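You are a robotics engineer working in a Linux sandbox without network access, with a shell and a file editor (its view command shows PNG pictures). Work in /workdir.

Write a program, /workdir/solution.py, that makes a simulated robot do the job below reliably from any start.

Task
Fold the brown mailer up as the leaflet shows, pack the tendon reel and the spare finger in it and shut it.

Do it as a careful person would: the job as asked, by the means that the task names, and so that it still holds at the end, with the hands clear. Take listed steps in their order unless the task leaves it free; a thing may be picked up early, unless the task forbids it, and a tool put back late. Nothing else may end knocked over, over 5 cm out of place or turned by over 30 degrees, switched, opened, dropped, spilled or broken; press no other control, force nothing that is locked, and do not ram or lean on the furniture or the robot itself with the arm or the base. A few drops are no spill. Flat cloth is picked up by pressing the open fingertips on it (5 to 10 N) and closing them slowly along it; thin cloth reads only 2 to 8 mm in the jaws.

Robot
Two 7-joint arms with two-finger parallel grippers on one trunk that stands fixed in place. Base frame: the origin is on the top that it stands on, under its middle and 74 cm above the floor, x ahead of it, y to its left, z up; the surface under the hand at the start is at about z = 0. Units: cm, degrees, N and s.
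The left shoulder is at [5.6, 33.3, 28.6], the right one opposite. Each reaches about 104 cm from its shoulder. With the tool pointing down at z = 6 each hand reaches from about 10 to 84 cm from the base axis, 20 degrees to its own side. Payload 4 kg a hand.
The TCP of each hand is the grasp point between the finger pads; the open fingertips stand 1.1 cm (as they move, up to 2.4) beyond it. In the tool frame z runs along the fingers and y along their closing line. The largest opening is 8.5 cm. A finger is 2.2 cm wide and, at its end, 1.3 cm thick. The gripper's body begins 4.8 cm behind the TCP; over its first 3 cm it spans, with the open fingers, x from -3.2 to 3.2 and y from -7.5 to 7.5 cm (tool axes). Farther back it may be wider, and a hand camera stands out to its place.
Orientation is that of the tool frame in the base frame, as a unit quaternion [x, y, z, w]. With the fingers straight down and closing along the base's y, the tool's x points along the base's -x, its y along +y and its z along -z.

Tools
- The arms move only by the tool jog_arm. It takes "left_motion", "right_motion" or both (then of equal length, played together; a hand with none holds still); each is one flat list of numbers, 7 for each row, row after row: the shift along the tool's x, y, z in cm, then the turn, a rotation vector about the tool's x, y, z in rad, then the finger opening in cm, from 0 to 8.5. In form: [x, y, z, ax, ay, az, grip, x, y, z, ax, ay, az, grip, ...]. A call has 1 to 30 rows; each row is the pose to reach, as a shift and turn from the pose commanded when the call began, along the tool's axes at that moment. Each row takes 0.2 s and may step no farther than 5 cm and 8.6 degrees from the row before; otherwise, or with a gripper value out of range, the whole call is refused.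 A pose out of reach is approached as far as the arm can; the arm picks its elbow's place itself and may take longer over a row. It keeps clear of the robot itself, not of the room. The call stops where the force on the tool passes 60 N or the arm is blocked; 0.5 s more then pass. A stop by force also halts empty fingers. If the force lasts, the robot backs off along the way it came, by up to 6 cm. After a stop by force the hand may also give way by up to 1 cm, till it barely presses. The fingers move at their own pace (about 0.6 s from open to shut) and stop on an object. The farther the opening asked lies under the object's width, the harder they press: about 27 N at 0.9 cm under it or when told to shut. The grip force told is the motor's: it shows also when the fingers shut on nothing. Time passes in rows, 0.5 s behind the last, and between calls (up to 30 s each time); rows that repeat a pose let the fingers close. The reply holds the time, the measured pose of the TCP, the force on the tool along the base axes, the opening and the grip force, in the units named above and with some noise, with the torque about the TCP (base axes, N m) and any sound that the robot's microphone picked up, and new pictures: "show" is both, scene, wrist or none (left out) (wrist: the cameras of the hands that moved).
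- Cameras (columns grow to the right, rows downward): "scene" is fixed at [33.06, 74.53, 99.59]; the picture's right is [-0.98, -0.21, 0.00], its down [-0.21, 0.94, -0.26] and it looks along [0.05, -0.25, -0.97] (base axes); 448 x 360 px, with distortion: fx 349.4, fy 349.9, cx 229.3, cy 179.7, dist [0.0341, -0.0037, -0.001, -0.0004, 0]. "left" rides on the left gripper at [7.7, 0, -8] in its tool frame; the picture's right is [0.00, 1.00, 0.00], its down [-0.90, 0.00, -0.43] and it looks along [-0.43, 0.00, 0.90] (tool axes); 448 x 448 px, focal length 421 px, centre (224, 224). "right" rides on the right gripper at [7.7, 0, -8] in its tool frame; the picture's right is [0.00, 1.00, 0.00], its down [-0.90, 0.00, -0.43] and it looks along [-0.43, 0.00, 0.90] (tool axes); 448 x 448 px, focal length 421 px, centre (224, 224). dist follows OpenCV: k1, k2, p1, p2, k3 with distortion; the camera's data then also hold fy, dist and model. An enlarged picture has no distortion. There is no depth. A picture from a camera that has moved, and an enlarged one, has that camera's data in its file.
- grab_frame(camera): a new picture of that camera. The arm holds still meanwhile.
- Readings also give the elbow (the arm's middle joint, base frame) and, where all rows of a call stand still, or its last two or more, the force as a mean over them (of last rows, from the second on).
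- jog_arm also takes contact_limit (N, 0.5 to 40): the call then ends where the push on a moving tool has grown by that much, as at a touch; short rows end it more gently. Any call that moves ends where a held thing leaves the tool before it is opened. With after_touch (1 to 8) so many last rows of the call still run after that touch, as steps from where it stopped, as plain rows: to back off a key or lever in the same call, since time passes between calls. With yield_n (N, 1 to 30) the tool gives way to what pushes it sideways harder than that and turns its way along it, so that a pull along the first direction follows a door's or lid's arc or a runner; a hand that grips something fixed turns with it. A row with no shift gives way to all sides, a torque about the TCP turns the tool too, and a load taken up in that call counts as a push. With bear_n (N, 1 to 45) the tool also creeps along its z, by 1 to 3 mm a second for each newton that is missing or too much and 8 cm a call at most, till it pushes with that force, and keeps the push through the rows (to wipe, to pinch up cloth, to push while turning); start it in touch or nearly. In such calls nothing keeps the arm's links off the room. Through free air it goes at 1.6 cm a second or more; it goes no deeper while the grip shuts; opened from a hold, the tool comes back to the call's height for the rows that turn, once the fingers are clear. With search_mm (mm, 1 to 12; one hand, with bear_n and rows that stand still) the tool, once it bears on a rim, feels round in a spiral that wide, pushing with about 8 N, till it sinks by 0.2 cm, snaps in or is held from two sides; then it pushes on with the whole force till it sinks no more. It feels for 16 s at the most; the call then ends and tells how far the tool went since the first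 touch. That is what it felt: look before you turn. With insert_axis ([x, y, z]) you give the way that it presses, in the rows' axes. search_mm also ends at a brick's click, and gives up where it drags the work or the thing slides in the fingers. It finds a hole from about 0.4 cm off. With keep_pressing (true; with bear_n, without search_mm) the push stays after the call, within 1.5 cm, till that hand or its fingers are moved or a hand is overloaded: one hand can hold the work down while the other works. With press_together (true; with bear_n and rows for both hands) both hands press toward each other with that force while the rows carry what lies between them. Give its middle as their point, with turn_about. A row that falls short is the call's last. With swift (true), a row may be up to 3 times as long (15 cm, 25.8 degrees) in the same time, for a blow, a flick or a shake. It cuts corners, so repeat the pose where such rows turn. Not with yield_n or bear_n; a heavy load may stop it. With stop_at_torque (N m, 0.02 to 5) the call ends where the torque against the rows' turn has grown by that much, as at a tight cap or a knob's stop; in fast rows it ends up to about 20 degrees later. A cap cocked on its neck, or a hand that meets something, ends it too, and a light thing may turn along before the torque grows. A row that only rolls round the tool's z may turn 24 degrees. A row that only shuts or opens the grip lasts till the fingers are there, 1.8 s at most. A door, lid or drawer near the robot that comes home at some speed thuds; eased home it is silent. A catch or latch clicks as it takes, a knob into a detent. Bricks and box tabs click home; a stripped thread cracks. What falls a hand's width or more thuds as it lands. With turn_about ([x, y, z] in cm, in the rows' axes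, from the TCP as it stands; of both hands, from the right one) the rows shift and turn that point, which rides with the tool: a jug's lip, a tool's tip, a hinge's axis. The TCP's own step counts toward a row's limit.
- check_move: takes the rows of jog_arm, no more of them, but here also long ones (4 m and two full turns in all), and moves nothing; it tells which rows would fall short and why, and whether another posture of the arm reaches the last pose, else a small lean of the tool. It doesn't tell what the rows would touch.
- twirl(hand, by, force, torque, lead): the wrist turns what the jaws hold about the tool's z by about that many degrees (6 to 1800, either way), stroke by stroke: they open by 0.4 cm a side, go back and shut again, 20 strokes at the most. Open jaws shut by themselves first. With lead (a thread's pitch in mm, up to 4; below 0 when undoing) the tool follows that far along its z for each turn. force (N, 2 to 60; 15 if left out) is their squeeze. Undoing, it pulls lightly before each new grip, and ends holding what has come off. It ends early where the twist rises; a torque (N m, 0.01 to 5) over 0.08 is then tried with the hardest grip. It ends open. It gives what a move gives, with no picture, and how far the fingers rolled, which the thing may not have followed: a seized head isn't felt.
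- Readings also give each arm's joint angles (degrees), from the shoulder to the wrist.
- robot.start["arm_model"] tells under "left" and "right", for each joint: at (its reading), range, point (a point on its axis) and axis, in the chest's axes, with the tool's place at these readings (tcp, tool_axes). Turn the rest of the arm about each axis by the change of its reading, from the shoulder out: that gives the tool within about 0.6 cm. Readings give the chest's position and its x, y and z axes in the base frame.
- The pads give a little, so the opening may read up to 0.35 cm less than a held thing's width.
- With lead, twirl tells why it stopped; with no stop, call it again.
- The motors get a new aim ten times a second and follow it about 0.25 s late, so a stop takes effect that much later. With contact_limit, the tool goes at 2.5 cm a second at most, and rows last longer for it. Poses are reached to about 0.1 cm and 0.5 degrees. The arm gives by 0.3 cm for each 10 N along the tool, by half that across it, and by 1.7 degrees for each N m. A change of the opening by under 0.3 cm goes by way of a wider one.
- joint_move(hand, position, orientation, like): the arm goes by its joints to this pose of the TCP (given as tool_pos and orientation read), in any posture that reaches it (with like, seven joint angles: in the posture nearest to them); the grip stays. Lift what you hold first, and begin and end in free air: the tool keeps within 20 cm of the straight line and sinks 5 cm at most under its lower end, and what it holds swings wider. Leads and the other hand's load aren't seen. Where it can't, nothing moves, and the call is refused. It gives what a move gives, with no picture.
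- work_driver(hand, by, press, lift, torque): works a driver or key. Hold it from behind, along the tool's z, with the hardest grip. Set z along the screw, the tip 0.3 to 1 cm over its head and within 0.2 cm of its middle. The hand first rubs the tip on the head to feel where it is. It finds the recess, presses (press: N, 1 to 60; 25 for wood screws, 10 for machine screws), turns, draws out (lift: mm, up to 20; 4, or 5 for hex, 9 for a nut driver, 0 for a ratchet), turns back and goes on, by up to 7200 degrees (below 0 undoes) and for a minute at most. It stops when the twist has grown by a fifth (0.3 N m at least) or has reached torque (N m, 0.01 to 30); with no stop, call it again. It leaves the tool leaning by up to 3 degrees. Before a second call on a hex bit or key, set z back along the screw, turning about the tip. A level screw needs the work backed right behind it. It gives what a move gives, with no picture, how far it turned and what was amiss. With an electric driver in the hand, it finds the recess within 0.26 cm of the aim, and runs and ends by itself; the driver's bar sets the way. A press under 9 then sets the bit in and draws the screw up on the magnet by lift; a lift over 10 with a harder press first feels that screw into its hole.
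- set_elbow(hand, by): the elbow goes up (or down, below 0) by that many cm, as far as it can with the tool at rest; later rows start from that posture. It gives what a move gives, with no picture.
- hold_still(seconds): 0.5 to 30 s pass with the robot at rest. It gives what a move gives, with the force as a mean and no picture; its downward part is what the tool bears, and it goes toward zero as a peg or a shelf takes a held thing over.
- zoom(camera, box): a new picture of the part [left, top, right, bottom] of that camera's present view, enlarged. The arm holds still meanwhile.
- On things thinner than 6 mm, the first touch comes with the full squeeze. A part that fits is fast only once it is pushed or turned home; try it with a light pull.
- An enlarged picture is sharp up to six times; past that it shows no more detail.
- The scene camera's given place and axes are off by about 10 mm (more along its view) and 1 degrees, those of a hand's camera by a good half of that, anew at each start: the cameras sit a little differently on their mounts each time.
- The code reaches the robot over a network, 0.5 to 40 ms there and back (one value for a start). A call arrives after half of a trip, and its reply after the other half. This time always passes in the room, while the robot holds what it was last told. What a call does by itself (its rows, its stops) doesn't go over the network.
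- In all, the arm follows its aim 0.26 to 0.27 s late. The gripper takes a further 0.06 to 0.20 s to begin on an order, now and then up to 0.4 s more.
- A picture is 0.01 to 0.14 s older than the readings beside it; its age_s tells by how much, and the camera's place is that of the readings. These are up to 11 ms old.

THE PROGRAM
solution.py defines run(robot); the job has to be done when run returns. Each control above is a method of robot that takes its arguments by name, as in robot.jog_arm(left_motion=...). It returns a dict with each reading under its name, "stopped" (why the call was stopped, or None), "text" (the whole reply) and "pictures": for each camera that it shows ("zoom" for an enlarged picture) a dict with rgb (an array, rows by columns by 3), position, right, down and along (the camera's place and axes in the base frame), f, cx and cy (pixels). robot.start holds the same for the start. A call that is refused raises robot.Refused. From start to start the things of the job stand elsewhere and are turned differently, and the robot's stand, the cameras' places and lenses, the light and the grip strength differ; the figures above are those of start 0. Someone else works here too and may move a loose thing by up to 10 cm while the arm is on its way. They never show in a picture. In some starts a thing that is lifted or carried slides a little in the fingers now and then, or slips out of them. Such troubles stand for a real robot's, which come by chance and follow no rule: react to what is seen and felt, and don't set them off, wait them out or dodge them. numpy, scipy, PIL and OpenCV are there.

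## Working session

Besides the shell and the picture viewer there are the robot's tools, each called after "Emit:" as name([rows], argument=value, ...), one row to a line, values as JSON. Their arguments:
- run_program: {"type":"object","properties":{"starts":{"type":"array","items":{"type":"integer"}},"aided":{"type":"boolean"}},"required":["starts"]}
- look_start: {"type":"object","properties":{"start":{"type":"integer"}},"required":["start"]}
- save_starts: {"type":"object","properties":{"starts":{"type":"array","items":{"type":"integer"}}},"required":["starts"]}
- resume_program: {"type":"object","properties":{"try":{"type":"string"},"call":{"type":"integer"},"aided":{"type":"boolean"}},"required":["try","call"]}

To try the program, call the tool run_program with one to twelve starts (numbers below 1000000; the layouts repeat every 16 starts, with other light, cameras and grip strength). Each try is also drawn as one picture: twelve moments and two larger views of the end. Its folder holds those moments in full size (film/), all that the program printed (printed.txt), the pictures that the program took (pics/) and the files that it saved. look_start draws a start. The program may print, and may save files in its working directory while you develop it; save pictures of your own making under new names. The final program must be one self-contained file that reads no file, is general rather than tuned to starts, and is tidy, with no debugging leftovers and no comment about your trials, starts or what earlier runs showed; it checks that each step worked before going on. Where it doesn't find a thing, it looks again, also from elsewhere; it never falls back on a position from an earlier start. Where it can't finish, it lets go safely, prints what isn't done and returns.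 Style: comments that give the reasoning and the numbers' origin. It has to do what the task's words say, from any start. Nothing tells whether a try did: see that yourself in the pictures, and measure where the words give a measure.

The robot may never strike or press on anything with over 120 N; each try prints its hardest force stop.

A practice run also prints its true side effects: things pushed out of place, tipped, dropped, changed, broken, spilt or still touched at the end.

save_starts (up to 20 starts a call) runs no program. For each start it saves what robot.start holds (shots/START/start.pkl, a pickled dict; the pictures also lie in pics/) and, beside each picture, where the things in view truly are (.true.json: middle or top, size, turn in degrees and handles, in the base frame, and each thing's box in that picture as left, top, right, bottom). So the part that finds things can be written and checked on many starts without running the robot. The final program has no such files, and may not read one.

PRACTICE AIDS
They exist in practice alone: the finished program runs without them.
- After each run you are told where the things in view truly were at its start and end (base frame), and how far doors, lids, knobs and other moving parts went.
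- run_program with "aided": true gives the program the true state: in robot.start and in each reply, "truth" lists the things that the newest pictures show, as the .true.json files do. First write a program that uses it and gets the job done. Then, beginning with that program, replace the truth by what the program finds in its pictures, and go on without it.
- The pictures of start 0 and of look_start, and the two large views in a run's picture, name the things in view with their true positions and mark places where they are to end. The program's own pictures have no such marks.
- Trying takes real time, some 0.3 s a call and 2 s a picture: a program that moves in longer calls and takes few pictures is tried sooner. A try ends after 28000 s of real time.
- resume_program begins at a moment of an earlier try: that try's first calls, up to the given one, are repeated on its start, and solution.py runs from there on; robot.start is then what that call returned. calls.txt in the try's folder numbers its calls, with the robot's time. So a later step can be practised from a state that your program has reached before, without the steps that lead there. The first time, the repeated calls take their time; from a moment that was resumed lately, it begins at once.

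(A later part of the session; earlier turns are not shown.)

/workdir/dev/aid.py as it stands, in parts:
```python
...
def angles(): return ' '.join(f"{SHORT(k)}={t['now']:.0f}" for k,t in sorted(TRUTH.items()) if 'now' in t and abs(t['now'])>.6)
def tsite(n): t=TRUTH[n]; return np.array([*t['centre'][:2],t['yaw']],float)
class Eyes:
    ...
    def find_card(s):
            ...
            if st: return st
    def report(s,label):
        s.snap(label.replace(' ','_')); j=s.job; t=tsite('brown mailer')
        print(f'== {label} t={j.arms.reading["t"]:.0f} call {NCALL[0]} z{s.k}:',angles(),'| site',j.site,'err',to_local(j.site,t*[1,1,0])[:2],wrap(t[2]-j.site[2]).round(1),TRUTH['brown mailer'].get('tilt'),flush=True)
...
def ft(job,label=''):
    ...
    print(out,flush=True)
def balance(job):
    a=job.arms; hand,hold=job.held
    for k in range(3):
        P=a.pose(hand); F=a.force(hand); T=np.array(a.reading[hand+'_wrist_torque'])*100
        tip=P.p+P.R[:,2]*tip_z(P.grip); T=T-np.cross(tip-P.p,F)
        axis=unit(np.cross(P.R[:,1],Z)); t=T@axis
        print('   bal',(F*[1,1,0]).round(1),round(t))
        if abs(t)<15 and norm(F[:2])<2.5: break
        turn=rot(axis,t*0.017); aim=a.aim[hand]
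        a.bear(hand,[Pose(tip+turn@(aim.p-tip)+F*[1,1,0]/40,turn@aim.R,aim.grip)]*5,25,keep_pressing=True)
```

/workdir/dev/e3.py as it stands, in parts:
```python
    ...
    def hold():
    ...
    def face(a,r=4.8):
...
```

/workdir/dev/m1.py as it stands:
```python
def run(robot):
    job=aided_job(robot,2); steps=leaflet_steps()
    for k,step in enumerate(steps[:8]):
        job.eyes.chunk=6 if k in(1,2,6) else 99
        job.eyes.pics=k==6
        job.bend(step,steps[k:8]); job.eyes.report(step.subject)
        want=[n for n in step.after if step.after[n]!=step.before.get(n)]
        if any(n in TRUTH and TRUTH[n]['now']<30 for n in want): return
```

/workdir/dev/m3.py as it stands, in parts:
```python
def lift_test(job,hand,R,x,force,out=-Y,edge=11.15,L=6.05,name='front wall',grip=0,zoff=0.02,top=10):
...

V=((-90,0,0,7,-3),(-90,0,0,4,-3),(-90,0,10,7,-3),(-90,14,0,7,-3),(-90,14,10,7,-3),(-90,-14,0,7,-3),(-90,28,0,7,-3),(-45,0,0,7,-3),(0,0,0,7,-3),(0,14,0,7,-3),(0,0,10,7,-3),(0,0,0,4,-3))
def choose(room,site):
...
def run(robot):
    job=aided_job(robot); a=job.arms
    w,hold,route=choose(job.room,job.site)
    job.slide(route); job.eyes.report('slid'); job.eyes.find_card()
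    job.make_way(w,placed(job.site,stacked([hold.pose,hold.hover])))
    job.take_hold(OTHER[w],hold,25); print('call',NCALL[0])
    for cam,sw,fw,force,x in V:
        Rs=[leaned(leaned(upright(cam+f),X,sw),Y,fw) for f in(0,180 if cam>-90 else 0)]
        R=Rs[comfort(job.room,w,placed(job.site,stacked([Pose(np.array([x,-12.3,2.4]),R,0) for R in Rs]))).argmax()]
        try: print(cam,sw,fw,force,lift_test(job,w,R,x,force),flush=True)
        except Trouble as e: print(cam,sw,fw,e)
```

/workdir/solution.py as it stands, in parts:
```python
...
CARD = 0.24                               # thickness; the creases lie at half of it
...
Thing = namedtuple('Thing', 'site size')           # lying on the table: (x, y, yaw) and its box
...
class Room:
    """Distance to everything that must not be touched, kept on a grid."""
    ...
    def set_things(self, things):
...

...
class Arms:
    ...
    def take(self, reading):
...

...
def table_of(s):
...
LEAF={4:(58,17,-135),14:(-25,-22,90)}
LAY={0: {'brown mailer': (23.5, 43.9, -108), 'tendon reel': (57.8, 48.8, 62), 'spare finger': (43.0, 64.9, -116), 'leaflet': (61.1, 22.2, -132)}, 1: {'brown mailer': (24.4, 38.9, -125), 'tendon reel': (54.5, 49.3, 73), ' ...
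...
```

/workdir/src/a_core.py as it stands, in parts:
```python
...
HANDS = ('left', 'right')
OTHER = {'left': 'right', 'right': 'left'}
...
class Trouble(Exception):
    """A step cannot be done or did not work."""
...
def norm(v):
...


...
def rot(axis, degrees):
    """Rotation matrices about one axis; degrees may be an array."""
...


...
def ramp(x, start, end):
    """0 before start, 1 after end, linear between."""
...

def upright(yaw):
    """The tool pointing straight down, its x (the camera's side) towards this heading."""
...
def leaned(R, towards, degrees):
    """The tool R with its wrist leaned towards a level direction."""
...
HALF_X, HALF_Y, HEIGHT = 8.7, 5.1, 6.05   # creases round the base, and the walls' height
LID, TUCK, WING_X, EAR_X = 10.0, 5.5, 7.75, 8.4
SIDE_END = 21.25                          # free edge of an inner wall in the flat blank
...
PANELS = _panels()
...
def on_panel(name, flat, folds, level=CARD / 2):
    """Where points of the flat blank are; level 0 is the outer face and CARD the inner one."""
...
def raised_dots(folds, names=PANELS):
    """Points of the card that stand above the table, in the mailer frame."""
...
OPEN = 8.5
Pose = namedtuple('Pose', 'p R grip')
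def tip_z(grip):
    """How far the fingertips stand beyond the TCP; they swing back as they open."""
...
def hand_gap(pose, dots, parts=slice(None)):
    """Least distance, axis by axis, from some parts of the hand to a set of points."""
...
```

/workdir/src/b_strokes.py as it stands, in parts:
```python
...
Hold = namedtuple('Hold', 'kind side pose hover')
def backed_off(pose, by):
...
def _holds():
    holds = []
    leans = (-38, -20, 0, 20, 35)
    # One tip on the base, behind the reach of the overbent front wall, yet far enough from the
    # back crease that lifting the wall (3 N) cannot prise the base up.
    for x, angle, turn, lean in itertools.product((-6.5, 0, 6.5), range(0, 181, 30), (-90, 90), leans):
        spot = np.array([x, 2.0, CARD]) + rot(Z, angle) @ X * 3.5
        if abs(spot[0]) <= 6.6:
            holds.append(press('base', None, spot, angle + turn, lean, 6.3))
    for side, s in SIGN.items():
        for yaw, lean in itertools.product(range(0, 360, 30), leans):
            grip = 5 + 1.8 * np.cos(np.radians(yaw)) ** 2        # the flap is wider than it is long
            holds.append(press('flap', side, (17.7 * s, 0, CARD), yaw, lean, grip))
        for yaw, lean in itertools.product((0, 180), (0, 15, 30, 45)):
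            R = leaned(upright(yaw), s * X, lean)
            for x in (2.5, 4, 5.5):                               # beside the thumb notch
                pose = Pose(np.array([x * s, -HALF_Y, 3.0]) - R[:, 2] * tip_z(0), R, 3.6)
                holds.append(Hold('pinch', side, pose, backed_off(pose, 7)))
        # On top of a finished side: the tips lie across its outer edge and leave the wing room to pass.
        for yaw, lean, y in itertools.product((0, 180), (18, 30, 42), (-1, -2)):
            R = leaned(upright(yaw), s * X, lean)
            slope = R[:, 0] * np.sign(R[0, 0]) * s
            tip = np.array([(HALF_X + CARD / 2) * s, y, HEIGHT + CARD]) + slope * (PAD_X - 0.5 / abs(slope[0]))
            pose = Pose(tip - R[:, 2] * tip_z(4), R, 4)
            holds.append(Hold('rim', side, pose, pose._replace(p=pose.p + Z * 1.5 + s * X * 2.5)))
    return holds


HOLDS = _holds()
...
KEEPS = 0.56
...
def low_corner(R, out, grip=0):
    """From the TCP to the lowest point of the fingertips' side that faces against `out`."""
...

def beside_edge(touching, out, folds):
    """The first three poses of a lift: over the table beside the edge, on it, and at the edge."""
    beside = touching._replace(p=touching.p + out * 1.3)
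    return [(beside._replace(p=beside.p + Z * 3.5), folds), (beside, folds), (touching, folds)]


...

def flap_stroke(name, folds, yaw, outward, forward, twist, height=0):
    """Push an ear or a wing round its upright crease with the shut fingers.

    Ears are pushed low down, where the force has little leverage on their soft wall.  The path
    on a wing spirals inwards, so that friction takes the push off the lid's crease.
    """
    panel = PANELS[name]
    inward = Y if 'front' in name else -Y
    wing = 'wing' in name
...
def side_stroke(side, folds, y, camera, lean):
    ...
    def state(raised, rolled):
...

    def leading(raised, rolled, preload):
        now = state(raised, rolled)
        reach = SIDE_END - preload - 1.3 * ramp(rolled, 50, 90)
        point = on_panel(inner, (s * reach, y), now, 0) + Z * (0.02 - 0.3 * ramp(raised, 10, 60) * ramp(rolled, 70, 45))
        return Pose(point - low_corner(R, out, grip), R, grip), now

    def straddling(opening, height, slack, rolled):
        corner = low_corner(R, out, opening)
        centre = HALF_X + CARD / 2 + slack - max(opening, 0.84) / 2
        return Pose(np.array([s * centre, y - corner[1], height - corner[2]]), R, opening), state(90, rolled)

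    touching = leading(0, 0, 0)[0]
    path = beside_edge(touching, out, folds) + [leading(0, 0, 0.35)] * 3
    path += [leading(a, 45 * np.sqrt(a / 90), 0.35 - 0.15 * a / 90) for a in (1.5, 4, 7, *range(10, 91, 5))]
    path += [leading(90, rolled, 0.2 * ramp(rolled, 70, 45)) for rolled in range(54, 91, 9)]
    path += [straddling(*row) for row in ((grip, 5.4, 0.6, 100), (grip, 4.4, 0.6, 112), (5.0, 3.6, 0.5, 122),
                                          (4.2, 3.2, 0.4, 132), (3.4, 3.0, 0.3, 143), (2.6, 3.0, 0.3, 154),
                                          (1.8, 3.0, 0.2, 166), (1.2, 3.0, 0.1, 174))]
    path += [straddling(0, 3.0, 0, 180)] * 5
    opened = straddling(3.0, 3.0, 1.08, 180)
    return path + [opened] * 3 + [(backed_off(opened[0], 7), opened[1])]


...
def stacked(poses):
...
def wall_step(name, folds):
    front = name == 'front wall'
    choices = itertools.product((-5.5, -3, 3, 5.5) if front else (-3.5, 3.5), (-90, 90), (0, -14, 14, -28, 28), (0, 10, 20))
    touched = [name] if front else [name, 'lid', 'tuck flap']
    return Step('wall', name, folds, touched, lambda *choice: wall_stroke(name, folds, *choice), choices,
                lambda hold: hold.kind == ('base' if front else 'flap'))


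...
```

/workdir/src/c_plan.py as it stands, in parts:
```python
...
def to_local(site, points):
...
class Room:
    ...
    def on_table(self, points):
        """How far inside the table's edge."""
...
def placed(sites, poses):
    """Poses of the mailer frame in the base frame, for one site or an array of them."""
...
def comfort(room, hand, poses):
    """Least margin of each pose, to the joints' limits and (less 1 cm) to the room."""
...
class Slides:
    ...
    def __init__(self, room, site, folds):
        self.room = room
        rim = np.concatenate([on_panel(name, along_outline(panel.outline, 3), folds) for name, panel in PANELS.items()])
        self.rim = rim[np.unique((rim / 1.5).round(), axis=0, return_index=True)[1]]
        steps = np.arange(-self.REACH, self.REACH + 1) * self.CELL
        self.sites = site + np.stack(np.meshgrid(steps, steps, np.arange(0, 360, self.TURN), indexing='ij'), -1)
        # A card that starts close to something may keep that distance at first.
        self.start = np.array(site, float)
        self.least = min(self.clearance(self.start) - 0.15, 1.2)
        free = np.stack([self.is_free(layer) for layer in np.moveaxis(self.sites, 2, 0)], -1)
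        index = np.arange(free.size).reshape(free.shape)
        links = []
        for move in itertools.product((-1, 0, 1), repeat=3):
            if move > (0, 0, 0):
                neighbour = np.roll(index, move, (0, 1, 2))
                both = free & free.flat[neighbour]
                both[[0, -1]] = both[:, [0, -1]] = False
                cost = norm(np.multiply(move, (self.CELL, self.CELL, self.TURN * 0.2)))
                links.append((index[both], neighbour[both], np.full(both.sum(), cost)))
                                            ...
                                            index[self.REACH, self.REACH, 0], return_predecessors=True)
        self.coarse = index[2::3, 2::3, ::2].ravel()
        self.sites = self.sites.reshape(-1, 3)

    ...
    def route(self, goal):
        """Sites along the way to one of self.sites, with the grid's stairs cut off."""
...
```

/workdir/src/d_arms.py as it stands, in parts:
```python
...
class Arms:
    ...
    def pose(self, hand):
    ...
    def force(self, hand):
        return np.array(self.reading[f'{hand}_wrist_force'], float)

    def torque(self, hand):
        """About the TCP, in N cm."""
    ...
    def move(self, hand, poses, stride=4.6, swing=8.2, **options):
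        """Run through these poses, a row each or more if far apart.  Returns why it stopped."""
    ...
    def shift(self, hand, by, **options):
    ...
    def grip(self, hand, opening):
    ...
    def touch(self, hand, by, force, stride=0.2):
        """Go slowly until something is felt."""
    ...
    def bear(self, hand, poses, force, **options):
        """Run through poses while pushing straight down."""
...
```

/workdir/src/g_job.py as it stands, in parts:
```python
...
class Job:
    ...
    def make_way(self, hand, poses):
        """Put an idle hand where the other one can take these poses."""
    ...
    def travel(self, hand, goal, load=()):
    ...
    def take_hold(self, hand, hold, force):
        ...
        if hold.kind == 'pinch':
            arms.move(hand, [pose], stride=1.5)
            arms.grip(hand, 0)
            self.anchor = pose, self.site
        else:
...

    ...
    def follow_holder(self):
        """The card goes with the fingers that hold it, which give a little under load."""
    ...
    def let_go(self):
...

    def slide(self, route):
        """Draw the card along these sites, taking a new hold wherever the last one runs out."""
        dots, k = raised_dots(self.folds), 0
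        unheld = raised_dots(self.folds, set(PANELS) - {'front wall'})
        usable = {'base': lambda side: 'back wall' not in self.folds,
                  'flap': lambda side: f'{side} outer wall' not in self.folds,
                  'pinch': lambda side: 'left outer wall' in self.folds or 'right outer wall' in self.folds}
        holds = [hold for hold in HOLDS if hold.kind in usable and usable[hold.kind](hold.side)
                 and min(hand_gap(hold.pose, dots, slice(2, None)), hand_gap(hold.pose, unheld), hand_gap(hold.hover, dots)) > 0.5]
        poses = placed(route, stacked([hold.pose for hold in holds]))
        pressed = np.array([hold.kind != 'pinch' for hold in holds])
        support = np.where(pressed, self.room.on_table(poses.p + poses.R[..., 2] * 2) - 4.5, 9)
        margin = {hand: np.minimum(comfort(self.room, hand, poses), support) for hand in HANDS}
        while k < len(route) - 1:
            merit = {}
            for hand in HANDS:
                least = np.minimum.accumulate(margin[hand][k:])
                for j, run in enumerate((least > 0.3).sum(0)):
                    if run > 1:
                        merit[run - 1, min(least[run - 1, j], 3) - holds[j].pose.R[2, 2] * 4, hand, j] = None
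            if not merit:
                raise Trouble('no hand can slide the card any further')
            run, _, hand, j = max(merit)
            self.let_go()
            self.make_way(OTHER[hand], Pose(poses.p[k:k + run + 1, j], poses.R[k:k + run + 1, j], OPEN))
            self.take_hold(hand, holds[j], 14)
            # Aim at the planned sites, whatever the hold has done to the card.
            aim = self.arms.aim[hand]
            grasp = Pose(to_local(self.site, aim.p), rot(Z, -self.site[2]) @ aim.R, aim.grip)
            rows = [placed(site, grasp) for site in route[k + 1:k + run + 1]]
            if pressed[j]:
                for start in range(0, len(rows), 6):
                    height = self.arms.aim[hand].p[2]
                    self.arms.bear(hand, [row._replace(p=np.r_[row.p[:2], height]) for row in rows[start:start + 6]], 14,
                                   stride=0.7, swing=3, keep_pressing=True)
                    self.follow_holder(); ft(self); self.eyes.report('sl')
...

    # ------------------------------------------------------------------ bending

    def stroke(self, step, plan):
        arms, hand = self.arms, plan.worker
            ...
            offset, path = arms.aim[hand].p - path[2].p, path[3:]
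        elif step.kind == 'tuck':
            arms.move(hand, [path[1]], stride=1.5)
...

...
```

```bash
cd /workdir
python - <<'E'
s=open('src/b_strokes.py').read()
i=s.index('def beside_edge'); j=s.index('def flap_stroke')
s=s[:i]+'''Lift = namedtuple('Lift', 'out length push top')
LIFTS = {'front wall': Lift(-Y, HEIGHT, 7, 40), 'back wall': Lift(Y, HEIGHT + LID + TUCK, 3, 29),
         'left': Lift(-X, SIDE_END - HALF_X, 3.5, 32), 'right': Lift(X, SIDE_END - HALF_X, 3.5, 32)}
ON_PAD = 1.5                              # how far above the fingertip a raised edge is to ride


def swung(lift, angle, preload=0):
    """How a flap's free edge moves as the flap turns up, less a push towards its crease."""
    along = lift.out * np.cos(np.radians(angle)) + Z * np.sin(np.radians(angle))
    return along * (lift.length - preload) - lift.out * lift.length


def first_lift(lift, touching, folds):
    """The poses that start a flat flap: over the table beside its edge, on it, at the edge, and up."""
    beside = touching.p + lift.out * 1.3
    return [(touching._replace(p=p), folds) for p in (beside + Z * 3.5, beside, touching.p, touching.p + swung(lift, lift.top))]


def wall_stroke(name, folds, x, camera, sideways, forward):
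    """Raise the front or the back wall by its free edge and overbend it.

    A fingertip pressed against the edge takes it along an arc by friction.  Once the wall is
    steep, the tip pushes its face.  The back wall is led by the far end of the lid, whose own
    creases feel less torque.
    """
    lift, front = LIFTS[name], name == 'front wall'
    R = leaned(leaned(upright(camera), X, sideways), -lift.out, forward)
    touching = Pose(lift.out * (HALF_Y + lift.length) + X * x - low_corner(R, lift.out), R, 0)
    furthest = 143 if front else 146                              # further, the ears are bent backwards
    first = np.degrees(np.arcsin((ON_PAD + 0.2) / lift.length))

    def at(angle, preload=0.):
        steep = ramp(angle, 80 + forward, 95 + forward)
        inward = ON_PAD * steep + (0 if front else 9 * ramp(angle, 95 + forward, furthest - 4))
        p = touching.p + swung(lift, angle, preload + inward) + R[:, 2] * ON_PAD * (1 - steep) + Z * 0.2 * steep
        return touching._replace(p=p), {**folds, name: angle}

    def pressed(angle):
        return at(angle, (0.35 if front else 0.3 + 0.3 * ramp(angle, first, 30)) * ramp(angle, 65, 40))

    rest = {**folds, name: KEEPS * furthest}
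    back = [at(angle)[0] for angle in np.arange(furthest - 8, 61, -8)]
    away = back[-1]._replace(p=back[-1].p + lift.out * 1.0 + Z * 5)
    return (first_lift(lift, touching, folds) + [at(first, -1.0), pressed(first), pressed(first)]
            + [pressed(angle) for angle in np.arange(first + 2, furthest, 7 if front else 5)] + [at(furthest)] * 5
            + [(pose, {**folds, name: max(rest[name], furthest - 8 * k - 8)}) for k, pose in enumerate(back)]
            + [(away, rest)])


'''+s[j:]
i=s.index('    def leading(raised'); j=s.index('    def straddling')
s=s[:i]+'''    touching = Pose(out * SIDE_END + Y * y - low_corner(R, out, grip), R, grip)

    def leading(raised, rolled, preload=0.):
        """First the back of the leading finger bears on the edge, then its tip on the face."""
        now = state(raised, rolled)
        steep = ramp(raised + rolled, 90, 135)
        point = on_panel(inner, (s * (SIDE_END - preload - ON_PAD * steep), y), now, 0)
        return Pose(point + (R[:, 2] * ON_PAD + out * 0.68) * (1 - steep) - low_corner(R, out, grip), R, grip), now

'''+s[j:]
i=s.index('    touching = leading(0, 0, 0)[0]'); j=s.index('    path += [straddling(*row)')
s=s[:i]+'''    path = first_lift(LIFTS[side], touching, folds) + [leading(8, 0, -1.0), leading(8, 0, 0.3), leading(8, 0, 0.3)]
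    path += [leading(a, 16 * ramp(a, 8, 28), 0.3 * ramp(a, 65, 40)) for a in range(10, 91, 5)]
    path += [leading(90, rolled) for rolled in range(18, 91, 9)]
'''+s[j:]
s=s.replace("(0, -14, 14, -28, 28), (0, 10, 20))","(0, -14, 14, -28, 28), (0, 10))")
s=s.replace("""pose = Pose(np.array([x * s, -HALF_Y, 3.0]) - R[:, 2] * tip_z(0), R, 3.6)
                holds.append(Hold('pinch', side, pose, backed_off(pose, 7)))""","""pose = Pose(np.array([x * s, -HALF_Y, 3.0]) - R[:, 2] * tip_z(0), R, 4.2)
                holds.append(Hold('pinch', side, pose, backed_off(pose._replace(p=pose.p - Y * 0.6), 7)))""")
open('src/b_strokes.py','w').write(s)

s=open('src/c_plan.py').read()
s=s.replace("""        self.sites = site + np.stack(np.meshgrid(steps, steps, np.arange(0, 360, self.TURN), indexing='ij'), -1)
""","""        # A flat blank can only be drawn along under the fingertips, which does not turn it.
        turns = np.arange(0, 360, self.TURN) if 'front wall' in folds else [0]
        self.sites = site + np.stack(np.meshgrid(steps, steps, turns, indexing='ij'), -1)
""").replace("self.coarse = index[2::3, 2::3, ::2].ravel()","self.coarse = (index[2::3, 2::3, ::2] if len(turns) > 1 else index[::2, ::2]).ravel()")
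open('src/c_plan.py','w').write(s)

s=open('src/d_arms.py').read()
s=s.replace("""        return np.array(self.reading[f'{hand}_wrist_force'], float)
""","""        return np.array(self.reading.get(f'{hand}_mean force', self.reading[f'{hand}_wrist_force']), float)
""")
open('src/d_arms.py','w').write(s)

s=open('src/g_job.py').read()
i=s.index('    def slide(self, route)'); j=s.index('    # ------------------------------------------------------------------ bending')
s=s[:i]+'''    def slide(self, route):
        """Draw the card along these sites, taking a new hold wherever the last one runs out."""
        arms, dots, k = self.arms, raised_dots(self.folds), 0
        unheld = raised_dots(self.folds, set(PANELS) - {'front wall'})
        pinched = 'front wall' in self.folds
        holds = [hold for hold in HOLDS if hold.kind in (('pinch',) if pinched else ('base', 'flap'))
                 and min(hand_gap(hold.pose, dots, slice(2, None)), hand_gap(hold.pose, unheld), hand_gap(hold.hover, dots)) > 0.5]
        poses = placed(route, stacked([hold.pose for hold in holds]))
        support = 9 if pinched else self.room.on_table(poses.p + poses.R[..., 2] * 2) - 4.5
        margin = {hand: np.minimum(comfort(self.room, hand, poses), support) for hand in HANDS}
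        while k < len(route) - 1:
            options = []
            for hand in HANDS:
                least = np.minimum.accumulate(margin[hand][k:])
                options += [(run - 1, min(least[run - 1, j], 3) - holds[j].pose.R[2, 2] * 4, hand, j)
                            for j, run in enumerate((least > 0.3).sum(0)) if run > 1]
            if not options:
                raise Trouble('no hand can slide the card any further')
            run, _, hand, j = max(options)
            self.let_go()
            self.make_way(OTHER[hand], Pose(poses.p[k:k + run + 1, j], poses.R[k:k + run + 1, j], OPEN))
            self.take_hold(hand, holds[j], 8)
            # Aim at the planned sites, whatever the hold has done to the card.
            aim = arms.aim[hand]
            grasp = Pose(to_local(self.site, aim.p), rot(Z, -self.site[2]) @ aim.R, aim.grip)
            rows = [placed(site, grasp) for site in route[k + 1:k + run + 1]]
            if pinched:
                arms.move(hand, [row._replace(p=row.p + Z * 0.1) for row in rows] + rows[-1:])
            else:
                arms.bear(hand, [aim._replace(p=row.p) for row in rows], 8, stride=0.5)
            self.follow_holder()
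            self.let_go()
            k += run

'''+s[j:]
i=s.index('    def stroke(self, step, plan)'); j=s.index("        elif step.kind == 'tuck'")
s=s[:i]+'''    def start_flap(self, hand, lift, beside, touching):
        """Lift a flat flap by its edge until it stays a little above the table.

        Returns how far from its expected place the edge was felt, or None if it slipped off.
        """
        arms, turn = self.arms, rot(Z, self.site[2])
        out, along = turn @ lift.out, turn @ np.cross(Z, lift.out)
        # The card is only 2.4 mm thick: feel for the table, then for the edge.
        arms.move(hand, [beside._replace(p=beside.p + Z * 0.6)], stride=1.5)
        arms.touch(hand, -0.9 * Z, 2)
        arms.shift(hand, Z * 0.02)
        if not arms.touch(hand, -out * 2.4, 2, 0.15):
            raise Trouble('the edge of the card was not felt')
        felt = edge = arms.aim[hand]
        preload = lift.push / 25
        for _ in range(5):                # arm and card together give about 1 cm for 22 N
            arms.move(hand, [edge._replace(p=edge.p - out * preload)] * 3)
            missing, drag = lift.push - arms.force(hand) @ out, arms.force(hand) @ along
            ft(self,f'p{preload:.2f}')
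            if abs(missing) < 0.2 * lift.push and abs(drag) < 0.2 * lift.push:
                break
            preload += missing / 22
            edge = edge._replace(p=edge.p + along * drag / 22)    # a drag would use up the friction
        # A long flap bows as it rises, which shortens it.
        arc = [edge._replace(p=edge.p + turn @ swung(lift, angle, preload + 0.012 * lift.length * ramp(angle, 0, 22)))
               for angle in lift.top * np.array([0.03, 0.08, 0.16, 0.27, 0.4, 0.55, 0.7, 0.85, 1, 1, 1])]
        arms.move(hand, arc)
        carried = norm(arms.force(hand)) > 0.9
        ft(self,'top'); self.eyes.report('top')
        clear = arc[5]._replace(p=arc[5].p + out * (preload + 2.2))
        arms.move(hand, [arc[7], arc[5], clear, felt._replace(p=felt.p + out * 1.8 + Z * 0.7)])
        self.eyes.report('rest')
        return felt.p - touching.p if carried else None

    def stroke(self, step, plan):
        arms, hand = self.arms, plan.worker
        path = [placed(self.site, pose) for pose in plan.stroke]
        self.travel(hand, path[0])
        if step.kind in ('wall', 'side'):
            for _ in range(3):
                offset = self.start_flap(hand, LIFTS[step.subject], *path[1:3])
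                if offset is not None:
                    break
            else:
                raise Trouble('the edge kept slipping off the finger')
            path = path[4:]
'''+s[j:]
s=s.replace("""            arms.move(hand, [pose], stride=1.5)
            arms.grip(hand, 0)
""","""            arms.move(hand, [pose._replace(p=pose.p - rot(Z, self.site[2]) @ Y * 0.6), pose], stride=1.5)
            arms.grip(hand, 0)
""")
open('src/g_job.py','w').write(s)
E
cat dev/off.py; ./build dev/m1.py; time python dev/off.py 2 4 11
```

```text
import sys,time,glob,pickle,os
exec(''.join(open(f).read() for f in sorted(glob.glob('/workdir/src/[abc]_*.py'))+['/workdir/dev/lay.py','/workdir/dev/tables.py']))
np.set_printoptions(precision=1,suppress=True,linewidth=200)
def world(s):
    T=truth_things(s); site=lambda t:np.array([*t['centre'][:2],t['yaw']])
    room=Room(table_of(s),LEAF.get(s) or site(T['leaflet']))
    things=[Thing(site(T[n]),T[n]['size']) for n in('tendon reel','spare finger') if n in T]
    room.set_things(things); return room,site(T['brown mailer']),things
if __name__=='__main__':
    steps=[s.prepare() for s in leaflet_steps()]
    for s in map(int,sys.argv[1:]):
        t=time.time(); room,site,things=world(s); print('== layout',s,site)
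        k=0; line=''
        while k<len(steps):
            if k==8: room.set_things([])
            p=next(plans(room,steps[k],site),None)
            if p is None or p.margin<.3:
                sl=Slides(room,site,steps[k].before); c=better_sites(room,sl,steps[k:8] if k<8 else steps[k:])
                c=[i for i in c if next(plans(room,steps[k],sl.sites[i]),None)]
                if not c: line+=f'\n   STUCK at {steps[k].subject} reachable {np.isfinite(sl.cost).sum()} least {sl.least:.1f}'; break
                site=sl.sites[c[0]]; line+=f'\n   slide {sl.cost[c[0]]:.0f} to {site}: '; p=next(plans(room,steps[k],site))
            line+=f' {k}{p.worker[0]}{p.margin:.1f}'; k+=1
        print(line,f'  ({time.time()-t:.0f}s)',flush=True)
== layout 2 [  27.5   43.4 -108. ]
 0l3.0 1l3.0 2l1.7 3l2.9
   slide 19 to [ 39.5  31.4 222. ]:  4r2.2 5r2.6 6l2.1 7r2.1 8l3.0 9r2.6 10r2.6 11l1.7   (24s)
== layout 4 [ 29.5  40.4 173. ]
 0l3.0
   slide 5 to [ 29.5  37.4 513. ]:  1l0.7
   slide 21 to [ 41.5  31.4 583. ]:  2l2.0 3l2.9 4r2.2 5r2.9 6l2.1 7r2.1 8l3.0 9r3.0 10r2.6 11l1.7   (35s)
== layout 11 [ 24.4  33.  -64. ]
 0r2.3
   slide 10 to [ 18.4  39.  266. ]:  1l1.1 2l1.1 3l3.0
   slide 45 to [ 24.4  27.  386. ]:  4l2.2 5l1.7
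   slide 8 to [ 30.4  30.  396. ]:  6r1.7 7l1.9 8r2.3 9l3.0 10l3.0 11l1.7   (40s)
real	2m12.715s
user	2m9.254s
sys	0m3.197s
```

Emit:
run_program(starts=[2], aided=true)

```text
start 2: the program crashed; ended at 58 s after 43 calls; force stops 0; side effects: wh mailer is still touched; wh mailer back is still touched; picture: runs/026_start2/film.png
truly, at the start (base frame, cm): brown mailer middle [27.5, 43.4, 0.1], turned -108.0 degrees; tendon reel middle [49.2, 59.3, 0.9], turned 172.0 degrees; brown mailer inside top [27.9, 43.3, 0.3], turned -108.0 degrees; spare finger middle [38.3, 64.7, 1.0], turned -44.0 degrees; brown mailer back wall middle [35.3, 40.9, 0.1], turned to -0.0 degrees (shut 90.0, open 0.0); leaflet middle [57.6, 15.3, 13.3], turned -138.0 degrees; brown mailer left back ear middle [38.4, 51.0, 0.1], turned to 0.0 degrees (shut 90.0, open 0.0); brown mailer lid middle [42.9, 38.4, 0.1], turned to -0.0 degrees (shut 90.0, open 0.0); brown mailer left lid wing middle [46.0, 47.8, 0.1], turned to 0.0 degrees (shut 90.0, open 0.0); brown mailer left outer wall middle [31.2, 54.6, 0.1], turned to -0.0 degrees (shut 90.0, open 0.0); brown mailer left wall top middle [32.2, 57.7, 0.1], turned to -0.0 degrees (shut 90.0, open 0.0); brown mailer tuck flap middle [50.2, 36.0, 0.1], turned to -0.0 degrees (shut 90.0, open 0.0); brown mailer right back ear middle [31.8, 30.8, 0.1], turned to 0.0 degrees (shut 90.0, open 0.0); brown mailer right lid wing middle [39.8, 28.9, 0.1], turned to 0.0 degrees (shut 90.0, open 0.0); brown mailer left inner wall middle [33.2, 60.8, 0.1], turned to -0.0 degrees (shut 90.0, open 0.0); brown mailer front wall middle [19.8, 45.9, 0.1], turned to 0.0 degrees (shut 90.0, open 0.0)
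truly, at the end (base frame, cm): brown mailer middle [27.7, 43.5, 0.1], turned -109.0 degrees; tendon reel middle [49.2, 59.3, 0.9], turned 172.0 degrees; brown mailer inside top [28.1, 43.4, 0.3], turned -109.0 degrees; spare finger middle [38.3, 64.7, 1.0], turned -44.0 degrees; brown mailer back wall middle [35.4, 40.9, 0.1], turned to 0.0 degrees (shut 90.0, open 0.0); brown mailer right back ear middle [31.8, 30.8, 0.1], turned to 0.1 degrees (shut 90.0, open 0.0); brown mailer front wall middle [20.0, 46.2, 0.1], turned to -0.0 degrees (shut 90.0, open 0.0); brown mailer left front ear middle [23.6, 56.2, 0.1], turned to 0.0 degrees (shut 90.0, open 0.0); brown mailer right outer wall middle [23.9, 32.4, 0.1], turned to 0.0 degrees (shut 90.0, open 0.0); brown mailer lid middle [43.0, 38.3, 0.1], turned to 0.0 degrees (shut 90.0, open 0.0); brown mailer right wall top middle [22.8, 29.3, 0.1], turned to -0.0 degrees (shut 90.0, open 0.0); brown mailer right lid wing middle [39.8, 28.8, 0.1], turned to 0.0 degrees (shut 90.0, open 0.0); brown mailer right front ear middle [16.7, 36.0, 0.1], turned to 0.0 degrees (shut 90.0, open 0.0); brown mailer left back ear middle [38.7, 51.0, 0.1], turned to 0.0 degrees (shut 90.0, open 0.0); brown mailer right inner wall middle [21.8, 26.2, 0.1], turned to -0.0 degrees (shut 90.0, open 0.0); brown mailer left outer wall middle [31.5, 54.6, 0.1], turned to 0.1 degrees (shut 90.0, open 0.0)
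truly, parts that move: brown mailer back wall turns from 90 (shut) to 0 (open) degrees: -0 at the start, -0 to -0 on the way, 0 at the end; brown mailer left back ear turns from 90 (shut) to 0 (open) degrees: 0 at the start, 0 to 0 on the way, 0 at the end; brown mailer lid turns from 90 (shut) to 0 (open) degrees: -0 at the start, -0 to -0 on the way, 0 at the end; brown mailer left lid wing turns from 90 (shut) to 0 (open) degrees: 0 at the start, 0 to 0 on the way, 0 at the end; brown mailer left outer wall turns from 90 (shut) to 0 (open) degrees: -0 at the start, -0 to 0.1 on the way, 0.1 at the end; brown mailer left wall top turns from 90 (shut) to 0 (open) degrees: -0 at the start, -0 to -0 on the way, -0 at the end; brown mailer tuck flap turns from 90 (shut) to 0 (open) degrees: -0 at the start, -0 to -0 on the way, -0 at the end; brown mailer right back ear turns from 90 (shut) to 0 (open) degrees: 0 at the start, 0 to 0.1 on the way, 0.1 at the end
107.83] err [0.1  0.04] -1.2 0
== rest t=30 call 18 z2:  | site [  27.59   43.61 -107.83] err [0.1  0.04] -1.2 0
p0.28    l: tip[ -4.85 -13.46   0.14] F[-0.7 -3.1  6.1] T[-9.  4.  2.] r: tip[3.45 3.91 0.9 ] F[ 2.4  0.2 24.6] T[-3. -5.  1.]
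p0.46    l: tip[ -4.86 -13.35   0.17] F[-0.2 -3.6  6.3] T[-8.  5. -2.] r: tip[3.45 3.91 0.9 ] F[ 2.4  0.5 24.1] T[ -7. -11.  -2.]
p0.61    l: tip[ -4.84 -13.19   0.17] F[-0.4 -3.6  6. ] T[-2.  0.  3.] r: tip[3.45 3.91 0.9 ] F[ 2.   0.6 24.1] T[ -7. -10.  -2.]
p0.77    l: tip[ -4.84 -12.92   0.15] F[ 0.1 -0.9  3.4] T[-5.  0. -5.] r: tip[3.45 3.91 0.9 ] F[ 2.4  0.3 24.6] T[ -9. -10.  -4.]
p1.05    l: tip[ -4.88 -12.61   0.16] F[-0.3 -1.6  3.1] T[-3.  1.  1.] r: tip[3.45 3.91 0.9 ] F[ 2.1  0.3 24.3] T[ -7. -10.   2.]
top      l: tip[ -4.98 -11.13   3.12] F[ 0.1 -0.2 -0.2] T[-0. -2. -2.] r: tip[3.44 3.9  0.9 ] F[ 1.9  0.4 24.2] T[ -8. -10.   0.]
== top t=42 call 29 z3:  | site [  27.59   43.61 -107.83] err [0.1  0.04] -1.2 0
== rest t=44 call 31 z4:  | site [  27.59   43.61 -107.83] err [0.1  0.04] -1.2 0
p0.28    l: tip[ -4.67 -12.66   0.19] F[-0.2 -0.3 -0.2] T[-1.  2.  0.] r: tip[3.43 3.91 0.9 ] F[ 2.1 -0.4 24.2] T[-7. -8. -2.]
p0.58    l: tip[ -4.71 -12.3    0.21] F[-0.1  0.2  0.1] T[-2. -2.  1.] r: tip[3.43 3.91 0.9 ] F[ 1.8 -0.2 24.5] T[-7. -8. -3.]
p0.91    l: tip[ -4.69 -12.11   0.23] F[-0.5 -2.8 -0. ] T[-8. -1.  0.] r: tip[3.43 3.91 0.9 ] F[ 2.1 -0.5 24.3] T[-9. -8. -7.]
p1.10    l: tip[ -4.77 -12.01   0.25] F[-0.4 -6.2  0.2] T[-16.  -1.  -5.] r: tip[3.42 3.94 0.9 ] F[ 2.1 -0.  24.1] T[ -5. -10. -14.]
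top      l: tip[ -4.71 -10.57   3.36] F[ 0.3  0.2 -0.1] T[ 3. -1.  2.] r: tip[3.42 3.95 0.89] F[ 1.8 -0.3 24.6] T[-10.  -7. -17.]
== top t=57 call 41 z5:  | site [  27.59   43.61 -107.83] err [0.07 0.13] -1.2 0
== rest t=58 call 43 z6:  | site [  27.59   43.61 -107.83] err [0.07 0.13] -1.2 0
Traceback (most recent call last):
  File "solution.py", line 1336, in run
    job.bend(step,steps[k:8]); job.eyes.report(step.subject)
    ~~~~~~~~^^^^^^^^^^^^^^^^^
  File "solution.py", line 1247, in bend
    self.stroke(step, plan)
    ~~~~~~~~~~~^^^^^^^^^^^^
  File "solution.py", line 1215, in stroke
    raise Trouble('the edge kept slipping off the finger')
<run_path>.Trouble: the edge kept slipping off the finger
```

```bash
cd /workdir && head -8 runs/026_start2/printed.txt; cat runs/026_start2/calls.txt | tr '\n' ';'
```

```text
p0.28    l: tip[ -4.83 -12.19   0.27] F[ 0.1 -4.7  2.4] T[-10.  -0.  -1.] r: tip[3.48 3.86 0.88] F[ 2.9  0.2 24.7] T[-1. -3.  7.]
p0.39    l: tip[ -4.87 -12.11   0.27] F[-1.2 -5.8  0.4] T[-15.   7.   1.] r: tip[3.46 3.89 0.88] F[ 2.7  0.1 24. ] T[-7. -7.  1.]
top      l: tip[ -4.87 -10.52   3.92] F[ 0.  -0.2 -0.2] T[-6. -2.  1.] r: tip[3.45 3.91 0.89] F[ 2.4  0.3 24.5] T[-8. -9.  0.]
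== top t=28 call 16 z1:  | site [  27.59   43.61 -107.83] err [0.1  0.04] -1.2 0
== rest t=30 call 18 z2:  | site [  27.59   43.61 -107.83] err [0.1  0.04] -1.2 0
p0.28    l: tip[ -4.85 -13.46   0.14] F[-0.7 -3.1  6.1] T[-9.  4.  2.] r: tip[3.45 3.91 0.9 ] F[ 2.4  0.2 24.6] T[-3. -5.  1.]
p0.46    l: tip[ -4.86 -13.35   0.17] F[-0.2 -3.6  6.3] T[-8.  5. -2.] r: tip[3.45 3.91 0.9 ] F[ 2.4  0.5 24.1] T[ -7. -11.  -2.]
p0.61    l: tip[ -4.84 -13.19   0.17] F[-0.4 -3.6  6. ] T[-2.  0.  3.] r: tip[3.45 3.91 0.9 ] F[ 2.   0.6 24.1] T[ -7. -10.  -2.]
1 0.1 s grab_frame;2 5.5 s jog_arm;3 6.6 s jog_arm;4 8.6 s jog_arm;5 10.7 s jog_arm;6 12.1 s jog_arm;7 13.4 s jog_arm;8 16.8 s jog_arm;9 17.8 s jog_arm;10 19.3 s jog_arm;11 20.1 s jog_arm;12 22.9 s jog_arm;13 24.1 s jog_arm;14 25.2 s jog_arm;15 28.0 s jog_arm;16 28.0 s zoom;17 29.5 s jog_arm;18 29.5 s zoom;19 30.5 s jog_arm;20 32.2 s jog_arm;21 32.9 s jog_arm;22 34.0 s jog_arm;23 35.1 s jog_arm;24 36.2 s jog_arm;25 37.4 s jog_arm;26 38.6 s jog_arm;27 39.7 s jog_arm;28 42.5 s jog_arm;29 42.5 s zoom;30 44.1 s jog_arm;31 44.2 s zoom;32 45.2 s jog_arm;33 46.7 s jog_arm;34 47.4 s jog_arm;35 49.2 s jog_arm;36 50.4 s jog_arm;37 51.6 s jog_arm;38 52.7 s jog_arm;39 53.9 s jog_arm;40 56.6 s jog_arm;41 56.7 s zoom;42 58.1 s jog_arm;43 58.2 s zoom;
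```

```bash
cd /workdir && python - <<'E'
s=open('src/g_job.py').read()
i=s.index('    def start_flap'); j=s.index('    def stroke(self')
s=s[:i]+'''    def press_edge(self, hand, beside, out, push):
        """Bring a fingertip along the table until it presses on the card's edge, and on nothing else.

        The card is 2.4 mm thick and the arm finds its aim to 1 mm, so height and force are set
        from the readings.  Arm and card together give about 1 cm for 22 N.
        """
        arms, along = self.arms, np.cross(Z, out)
        arms.move(hand, [beside._replace(p=beside.p + Z * 0.6)], stride=1.5)
        if not arms.touch(hand, -1.0 * Z, 2.5):
            raise Trouble('the table was not felt beside the card')
        table = arms.pose(hand).p[2]
        arms.shift(hand, Z * max(arms.force(hand)[2], 0) / 33)
        arms.touch(hand, -out * 2.4, 3, 0.15)
        for _ in range(9):
            force, above = arms.force(hand), arms.pose(hand).p[2] - table
            missing, drag = push + 0.6 * min(max(force[2], 0), 2) - force @ out, force @ along
            self.eyes.probe(f'h{above:.2f}')  #dev
            if above > CARD:
                return False
            if above > 0.04:
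                change = -Z * (above + 0.03) + out * max(force @ out - 1.5, 0) / 22
            elif max(abs(missing), abs(drag)) > 0.22 * push or force[2] > 3.5:
                # Any drag along the edge would use up the friction that is to lift it.
                change = (along * drag - out * missing) / 22 + Z * max(force[2] - 2, 0) / 33
            else:
                return True
            arms.move(hand, [arms.aim[hand]._replace(p=arms.aim[hand].p + change)] * 3)
        return force @ out > 0.6 * push

    def start_flap(self, hand, lift, beside):
        """Lift a flat flap by its edge until it stays a little above the table.

        Returns where the tool met the edge, or None if the edge slipped off.
        """
        arms, turn = self.arms, rot(Z, self.site[2])
        out = turn @ lift.out
        pressing = self.press_edge(hand, beside, out, lift.push)
        felt, edge, carried = arms.pose(hand), arms.aim[hand], False
        if pressing:
            # The push is kept along the arc, also as a long flap bows and so shortens.
            preload = lift.push / 22
            arc = [edge._replace(p=edge.p + out * preload + turn @ swung(
                       lift, angle, preload + 0.012 * lift.length * ramp(angle, 0, 22)))
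                   for angle in lift.top * np.array([0.04, 0.1, 0.18, 0.28, 0.4, 0.55, 0.7, 0.85, 1, 1, 1])]
            arms.move(hand, arc)
            carried = norm(arms.force(hand)) > 0.9
            self.eyes.probe('top', True)  #dev
            arms.move(hand, [arc[7], arc[5], arc[5]._replace(p=arc[5].p + out * (preload + 2.2))])
        arms.move(hand, [beside._replace(p=felt.p + out * 1.8 + Z * 0.7)])
        self.eyes.probe('rest', True)  #dev
        return felt.p if carried else None

'''+s[j:]
s=s.replace("""                offset = self.start_flap(hand, LIFTS[step.subject], *path[1:3])
                if offset is not None:
                    break
""","""                felt = self.start_flap(hand, LIFTS[step.subject], path[1])
                if felt is not None:
                    break
""").replace("            path = path[4:]\n","            offset, path = felt - path[2].p, path[4:]\n")
open('src/g_job.py','w').write(s)
s=open('dev/aid.py').read()
s=s.replace("    def report(s,label):","""    def probe(s,label,look=False):
        j=s.job; a=j.arms; h=OTHER[j.held[0]]; F=a.force(h)@rot(Z,j.site[2])
        if look: a.take(a.robot.grab_frame(camera='scene'))
        print(f' [{label} {F.round(1)}',angles() if look else '',end=']\\n' if label=='rest' else ']',flush=True)
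    def report(s,label):""")
s=s[:s.index('def balance')]
open('dev/aid.py','w').write(s)
s=open('dev/m3.py').read()
s=s[s.index('V=(('):]
s=s.replace("V=((-90,0,0,7,-3),(-90,0,0,4,-3),(-90,0,10,7,-3),(-90,14,0,7,-3),(-90,14,10,7,-3),(-90,-14,0,7,-3),(-90,28,0,7,-3),(-45,0,0,7,-3),(0,0,0,7,-3),(0,14,0,7,-3),(0,0,10,7,-3),(0,0,0,4,-3))",
"V=((-90,0,0,7,-3),(-90,0,10,7,-3),(-90,7,0,7,-3),(-90,14,0,7,-3),(-90,14,0,10,-3),(-90,14,10,7,-3),(-90,28,0,7,-3),(0,0,0,7,-3),(0,14,0,7,-3),(0,0,10,7,-3))")
s=s.replace("""        try: print(cam,sw,fw,force,lift_test(job,w,R,x,force),flush=True)
""","""        try:
            job.site=tsite('brown mailer'); lift=Lift(-Y,HEIGHT,force,11); print(cam,sw,fw,force,end='')
            path=[placed(job.site,p) for p,_ in first_lift(lift,Pose(-Y*11.15+X*x-low_corner(R,-Y),R,0),{})]
            job.travel(w,path[0]); job.start_flap(w,lift,path[1]); a.move(w,path[:1])
""")
open('dev/m3.py','w').write(s)
E
./build dev/m3.py; cat > /tmp/t.py <<'E'
exec(open('solution.py').read())
for lay in (12,):
    room=Room(table_of(lay),LAY[lay]['leaflet']); site=np.array(LAY[lay]['brown mailer'],float)
    room.set_things([Thing(LAY[lay][n],z) for n,z in(('tendon reel',(5,5,1.7)),('spare finger',(11.5,1.8,1.9)))])
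    w,h,route=choose(room,site); s=route[-1]; print(route)
    print(comfort(room,OTHER[w],placed(s,stacked([h.pose,h.hover]))))
    for cam,sw,fw,force,x in V:
        Rs=[leaned(leaned(upright(cam+f),X,sw),Y,fw) for f in(0,180 if cam>-90 else 0)]
        P=placed(s,stacked([Pose(np.array([x,-12.3,2.4]),R,0) for R in Rs]))
        print(cam,sw,fw,comfort(room,w,P).max().round(1),end=' | ')
E
python /tmp/t.py
```

```text
-2.7353934839502614 right [ 21.5  22.1 -76. ] 17.41348460451408
[[ 17.5  20.1 -76. ]
 [ 18.5  20.1 -76. ]
 [ 19.5  20.1 -76. ]
 [ 20.5  21.1 -76. ]
 [ 21.5  22.1 -76. ]]
[8.12 7.3 ]
-90 0 0 -2.6 | -90 0 10 -2.5 | -90 7 0 -2.0 | -90 14 0 -1.4 | -90 14 0 -1.4 | -90 14 10 -1.3 | -90 28 0 -1.0 | 0 0 0 -0.8 | 0 14 0 2.6 | 0 0 10 0.2 | 
```

```bash
cd /workdir && sed -i 's/            if move > (0, 0, 0):/            if move > (0, 0, 0) and abs(move[2]) < len(turns):/' src/c_plan.py && ./build dev/m3.py && cat > /tmp/t.py <<'E'
exec(open('solution.py').read())
for lay in (4,5,9):
    room=Room(table_of(lay),LEAF.get(lay) or LAY[lay]['leaflet']); site=np.array(LAY[lay]['brown mailer'],float)
    room.set_things([Thing(LAY[lay][n],z) for n,z in(('tendon reel',(5,5,1.7)),('spare finger',(11.5,1.8,1.9)))])
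    w,h,route=choose(room,site); s=route[-1]; print(route[[0,-1]])
    print(comfort(room,OTHER[w],placed(s,stacked([h.pose,h.hover]))))
    for cam,sw,fw,force,x in V:
        Rs=[leaned(leaned(upright(cam+f),X,sw),Y,fw) for f in(0,180 if cam>-90 else 0)]
        P=placed(s,stacked([Pose(np.array([x,-12.3,2.4]),R,0) for R in Rs]))
        print(cam,sw,fw,comfort(room,w,P).max().round(1),end=' | ')
E
python /tmp/t.py
```

```text
-8.870360793761057 left [ 31.5  44.4 173. ] 4.82842712474619
[[ 29.5  40.4 173. ]
 [ 31.5  44.4 173. ]]
[2.35 2.02]
-90 0 0 -2.0 | -90 0 10 -2.1 | -90 7 0 -2.0 | -90 14 0 -0.2 | -90 14 0 -0.2 | -90 14 10 -8.8 | -90 28 0 -2.0 | 0 0 0 -2.4 | 0 14 0 -0.2 | 0 0 10 -2.5 | -6.017479098160918 left [ 30.1  39.4 152. ] 2.8284271247461903
[[ 28.1  37.4 152. ]
 [ 30.1  39.4 152. ]]
[0.58 1.62]
-90 0 0 2.2 | -90 0 10 -1.3 | -90 7 0 0.6 | -90 14 0 0.4 | -90 14 0 0.4 | -90 14 10 -6.0 | -90 28 0 0.2 | 0 0 0 2.5 | 0 14 0 0.4 | 0 0 10 -1.3 | -0.09762024309419226 right [  24.4   11.6 -158. ] 30.48528137423857
[[  26.4   39.6 -158. ]
 [  24.4   11.6 -158. ]]
[2.19 3.44]
-90 0 0 4.1 | -90 0 10 6.1 | -90 7 0 2.7 | -90 14 0 1.6 | -90 14 0 1.6 | -90 14 10 2.9 | -90 28 0 0.2 | 0 0 0 6.7 | 0 14 0 4.0 | 0 0 10 7.6 | 
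```

```bash
cd /workdir && python - <<'E'
s=open('dev/m3.py').read()
s=s.replace("""    w,hold,route=choose(job.room,job.site)
    job.slide(route); job.eyes.report('slid'); job.eyes.find_card()
""","""    for k in range(4):
        w,hold,route=choose(job.room,job.site)
        if len(route)<3 or k==3: break
        job.slide(route); job.eyes.find_card()
""")
open('dev/m3.py','w').write(s)
E
./build dev/m3.py
```

```text
(no output)
```

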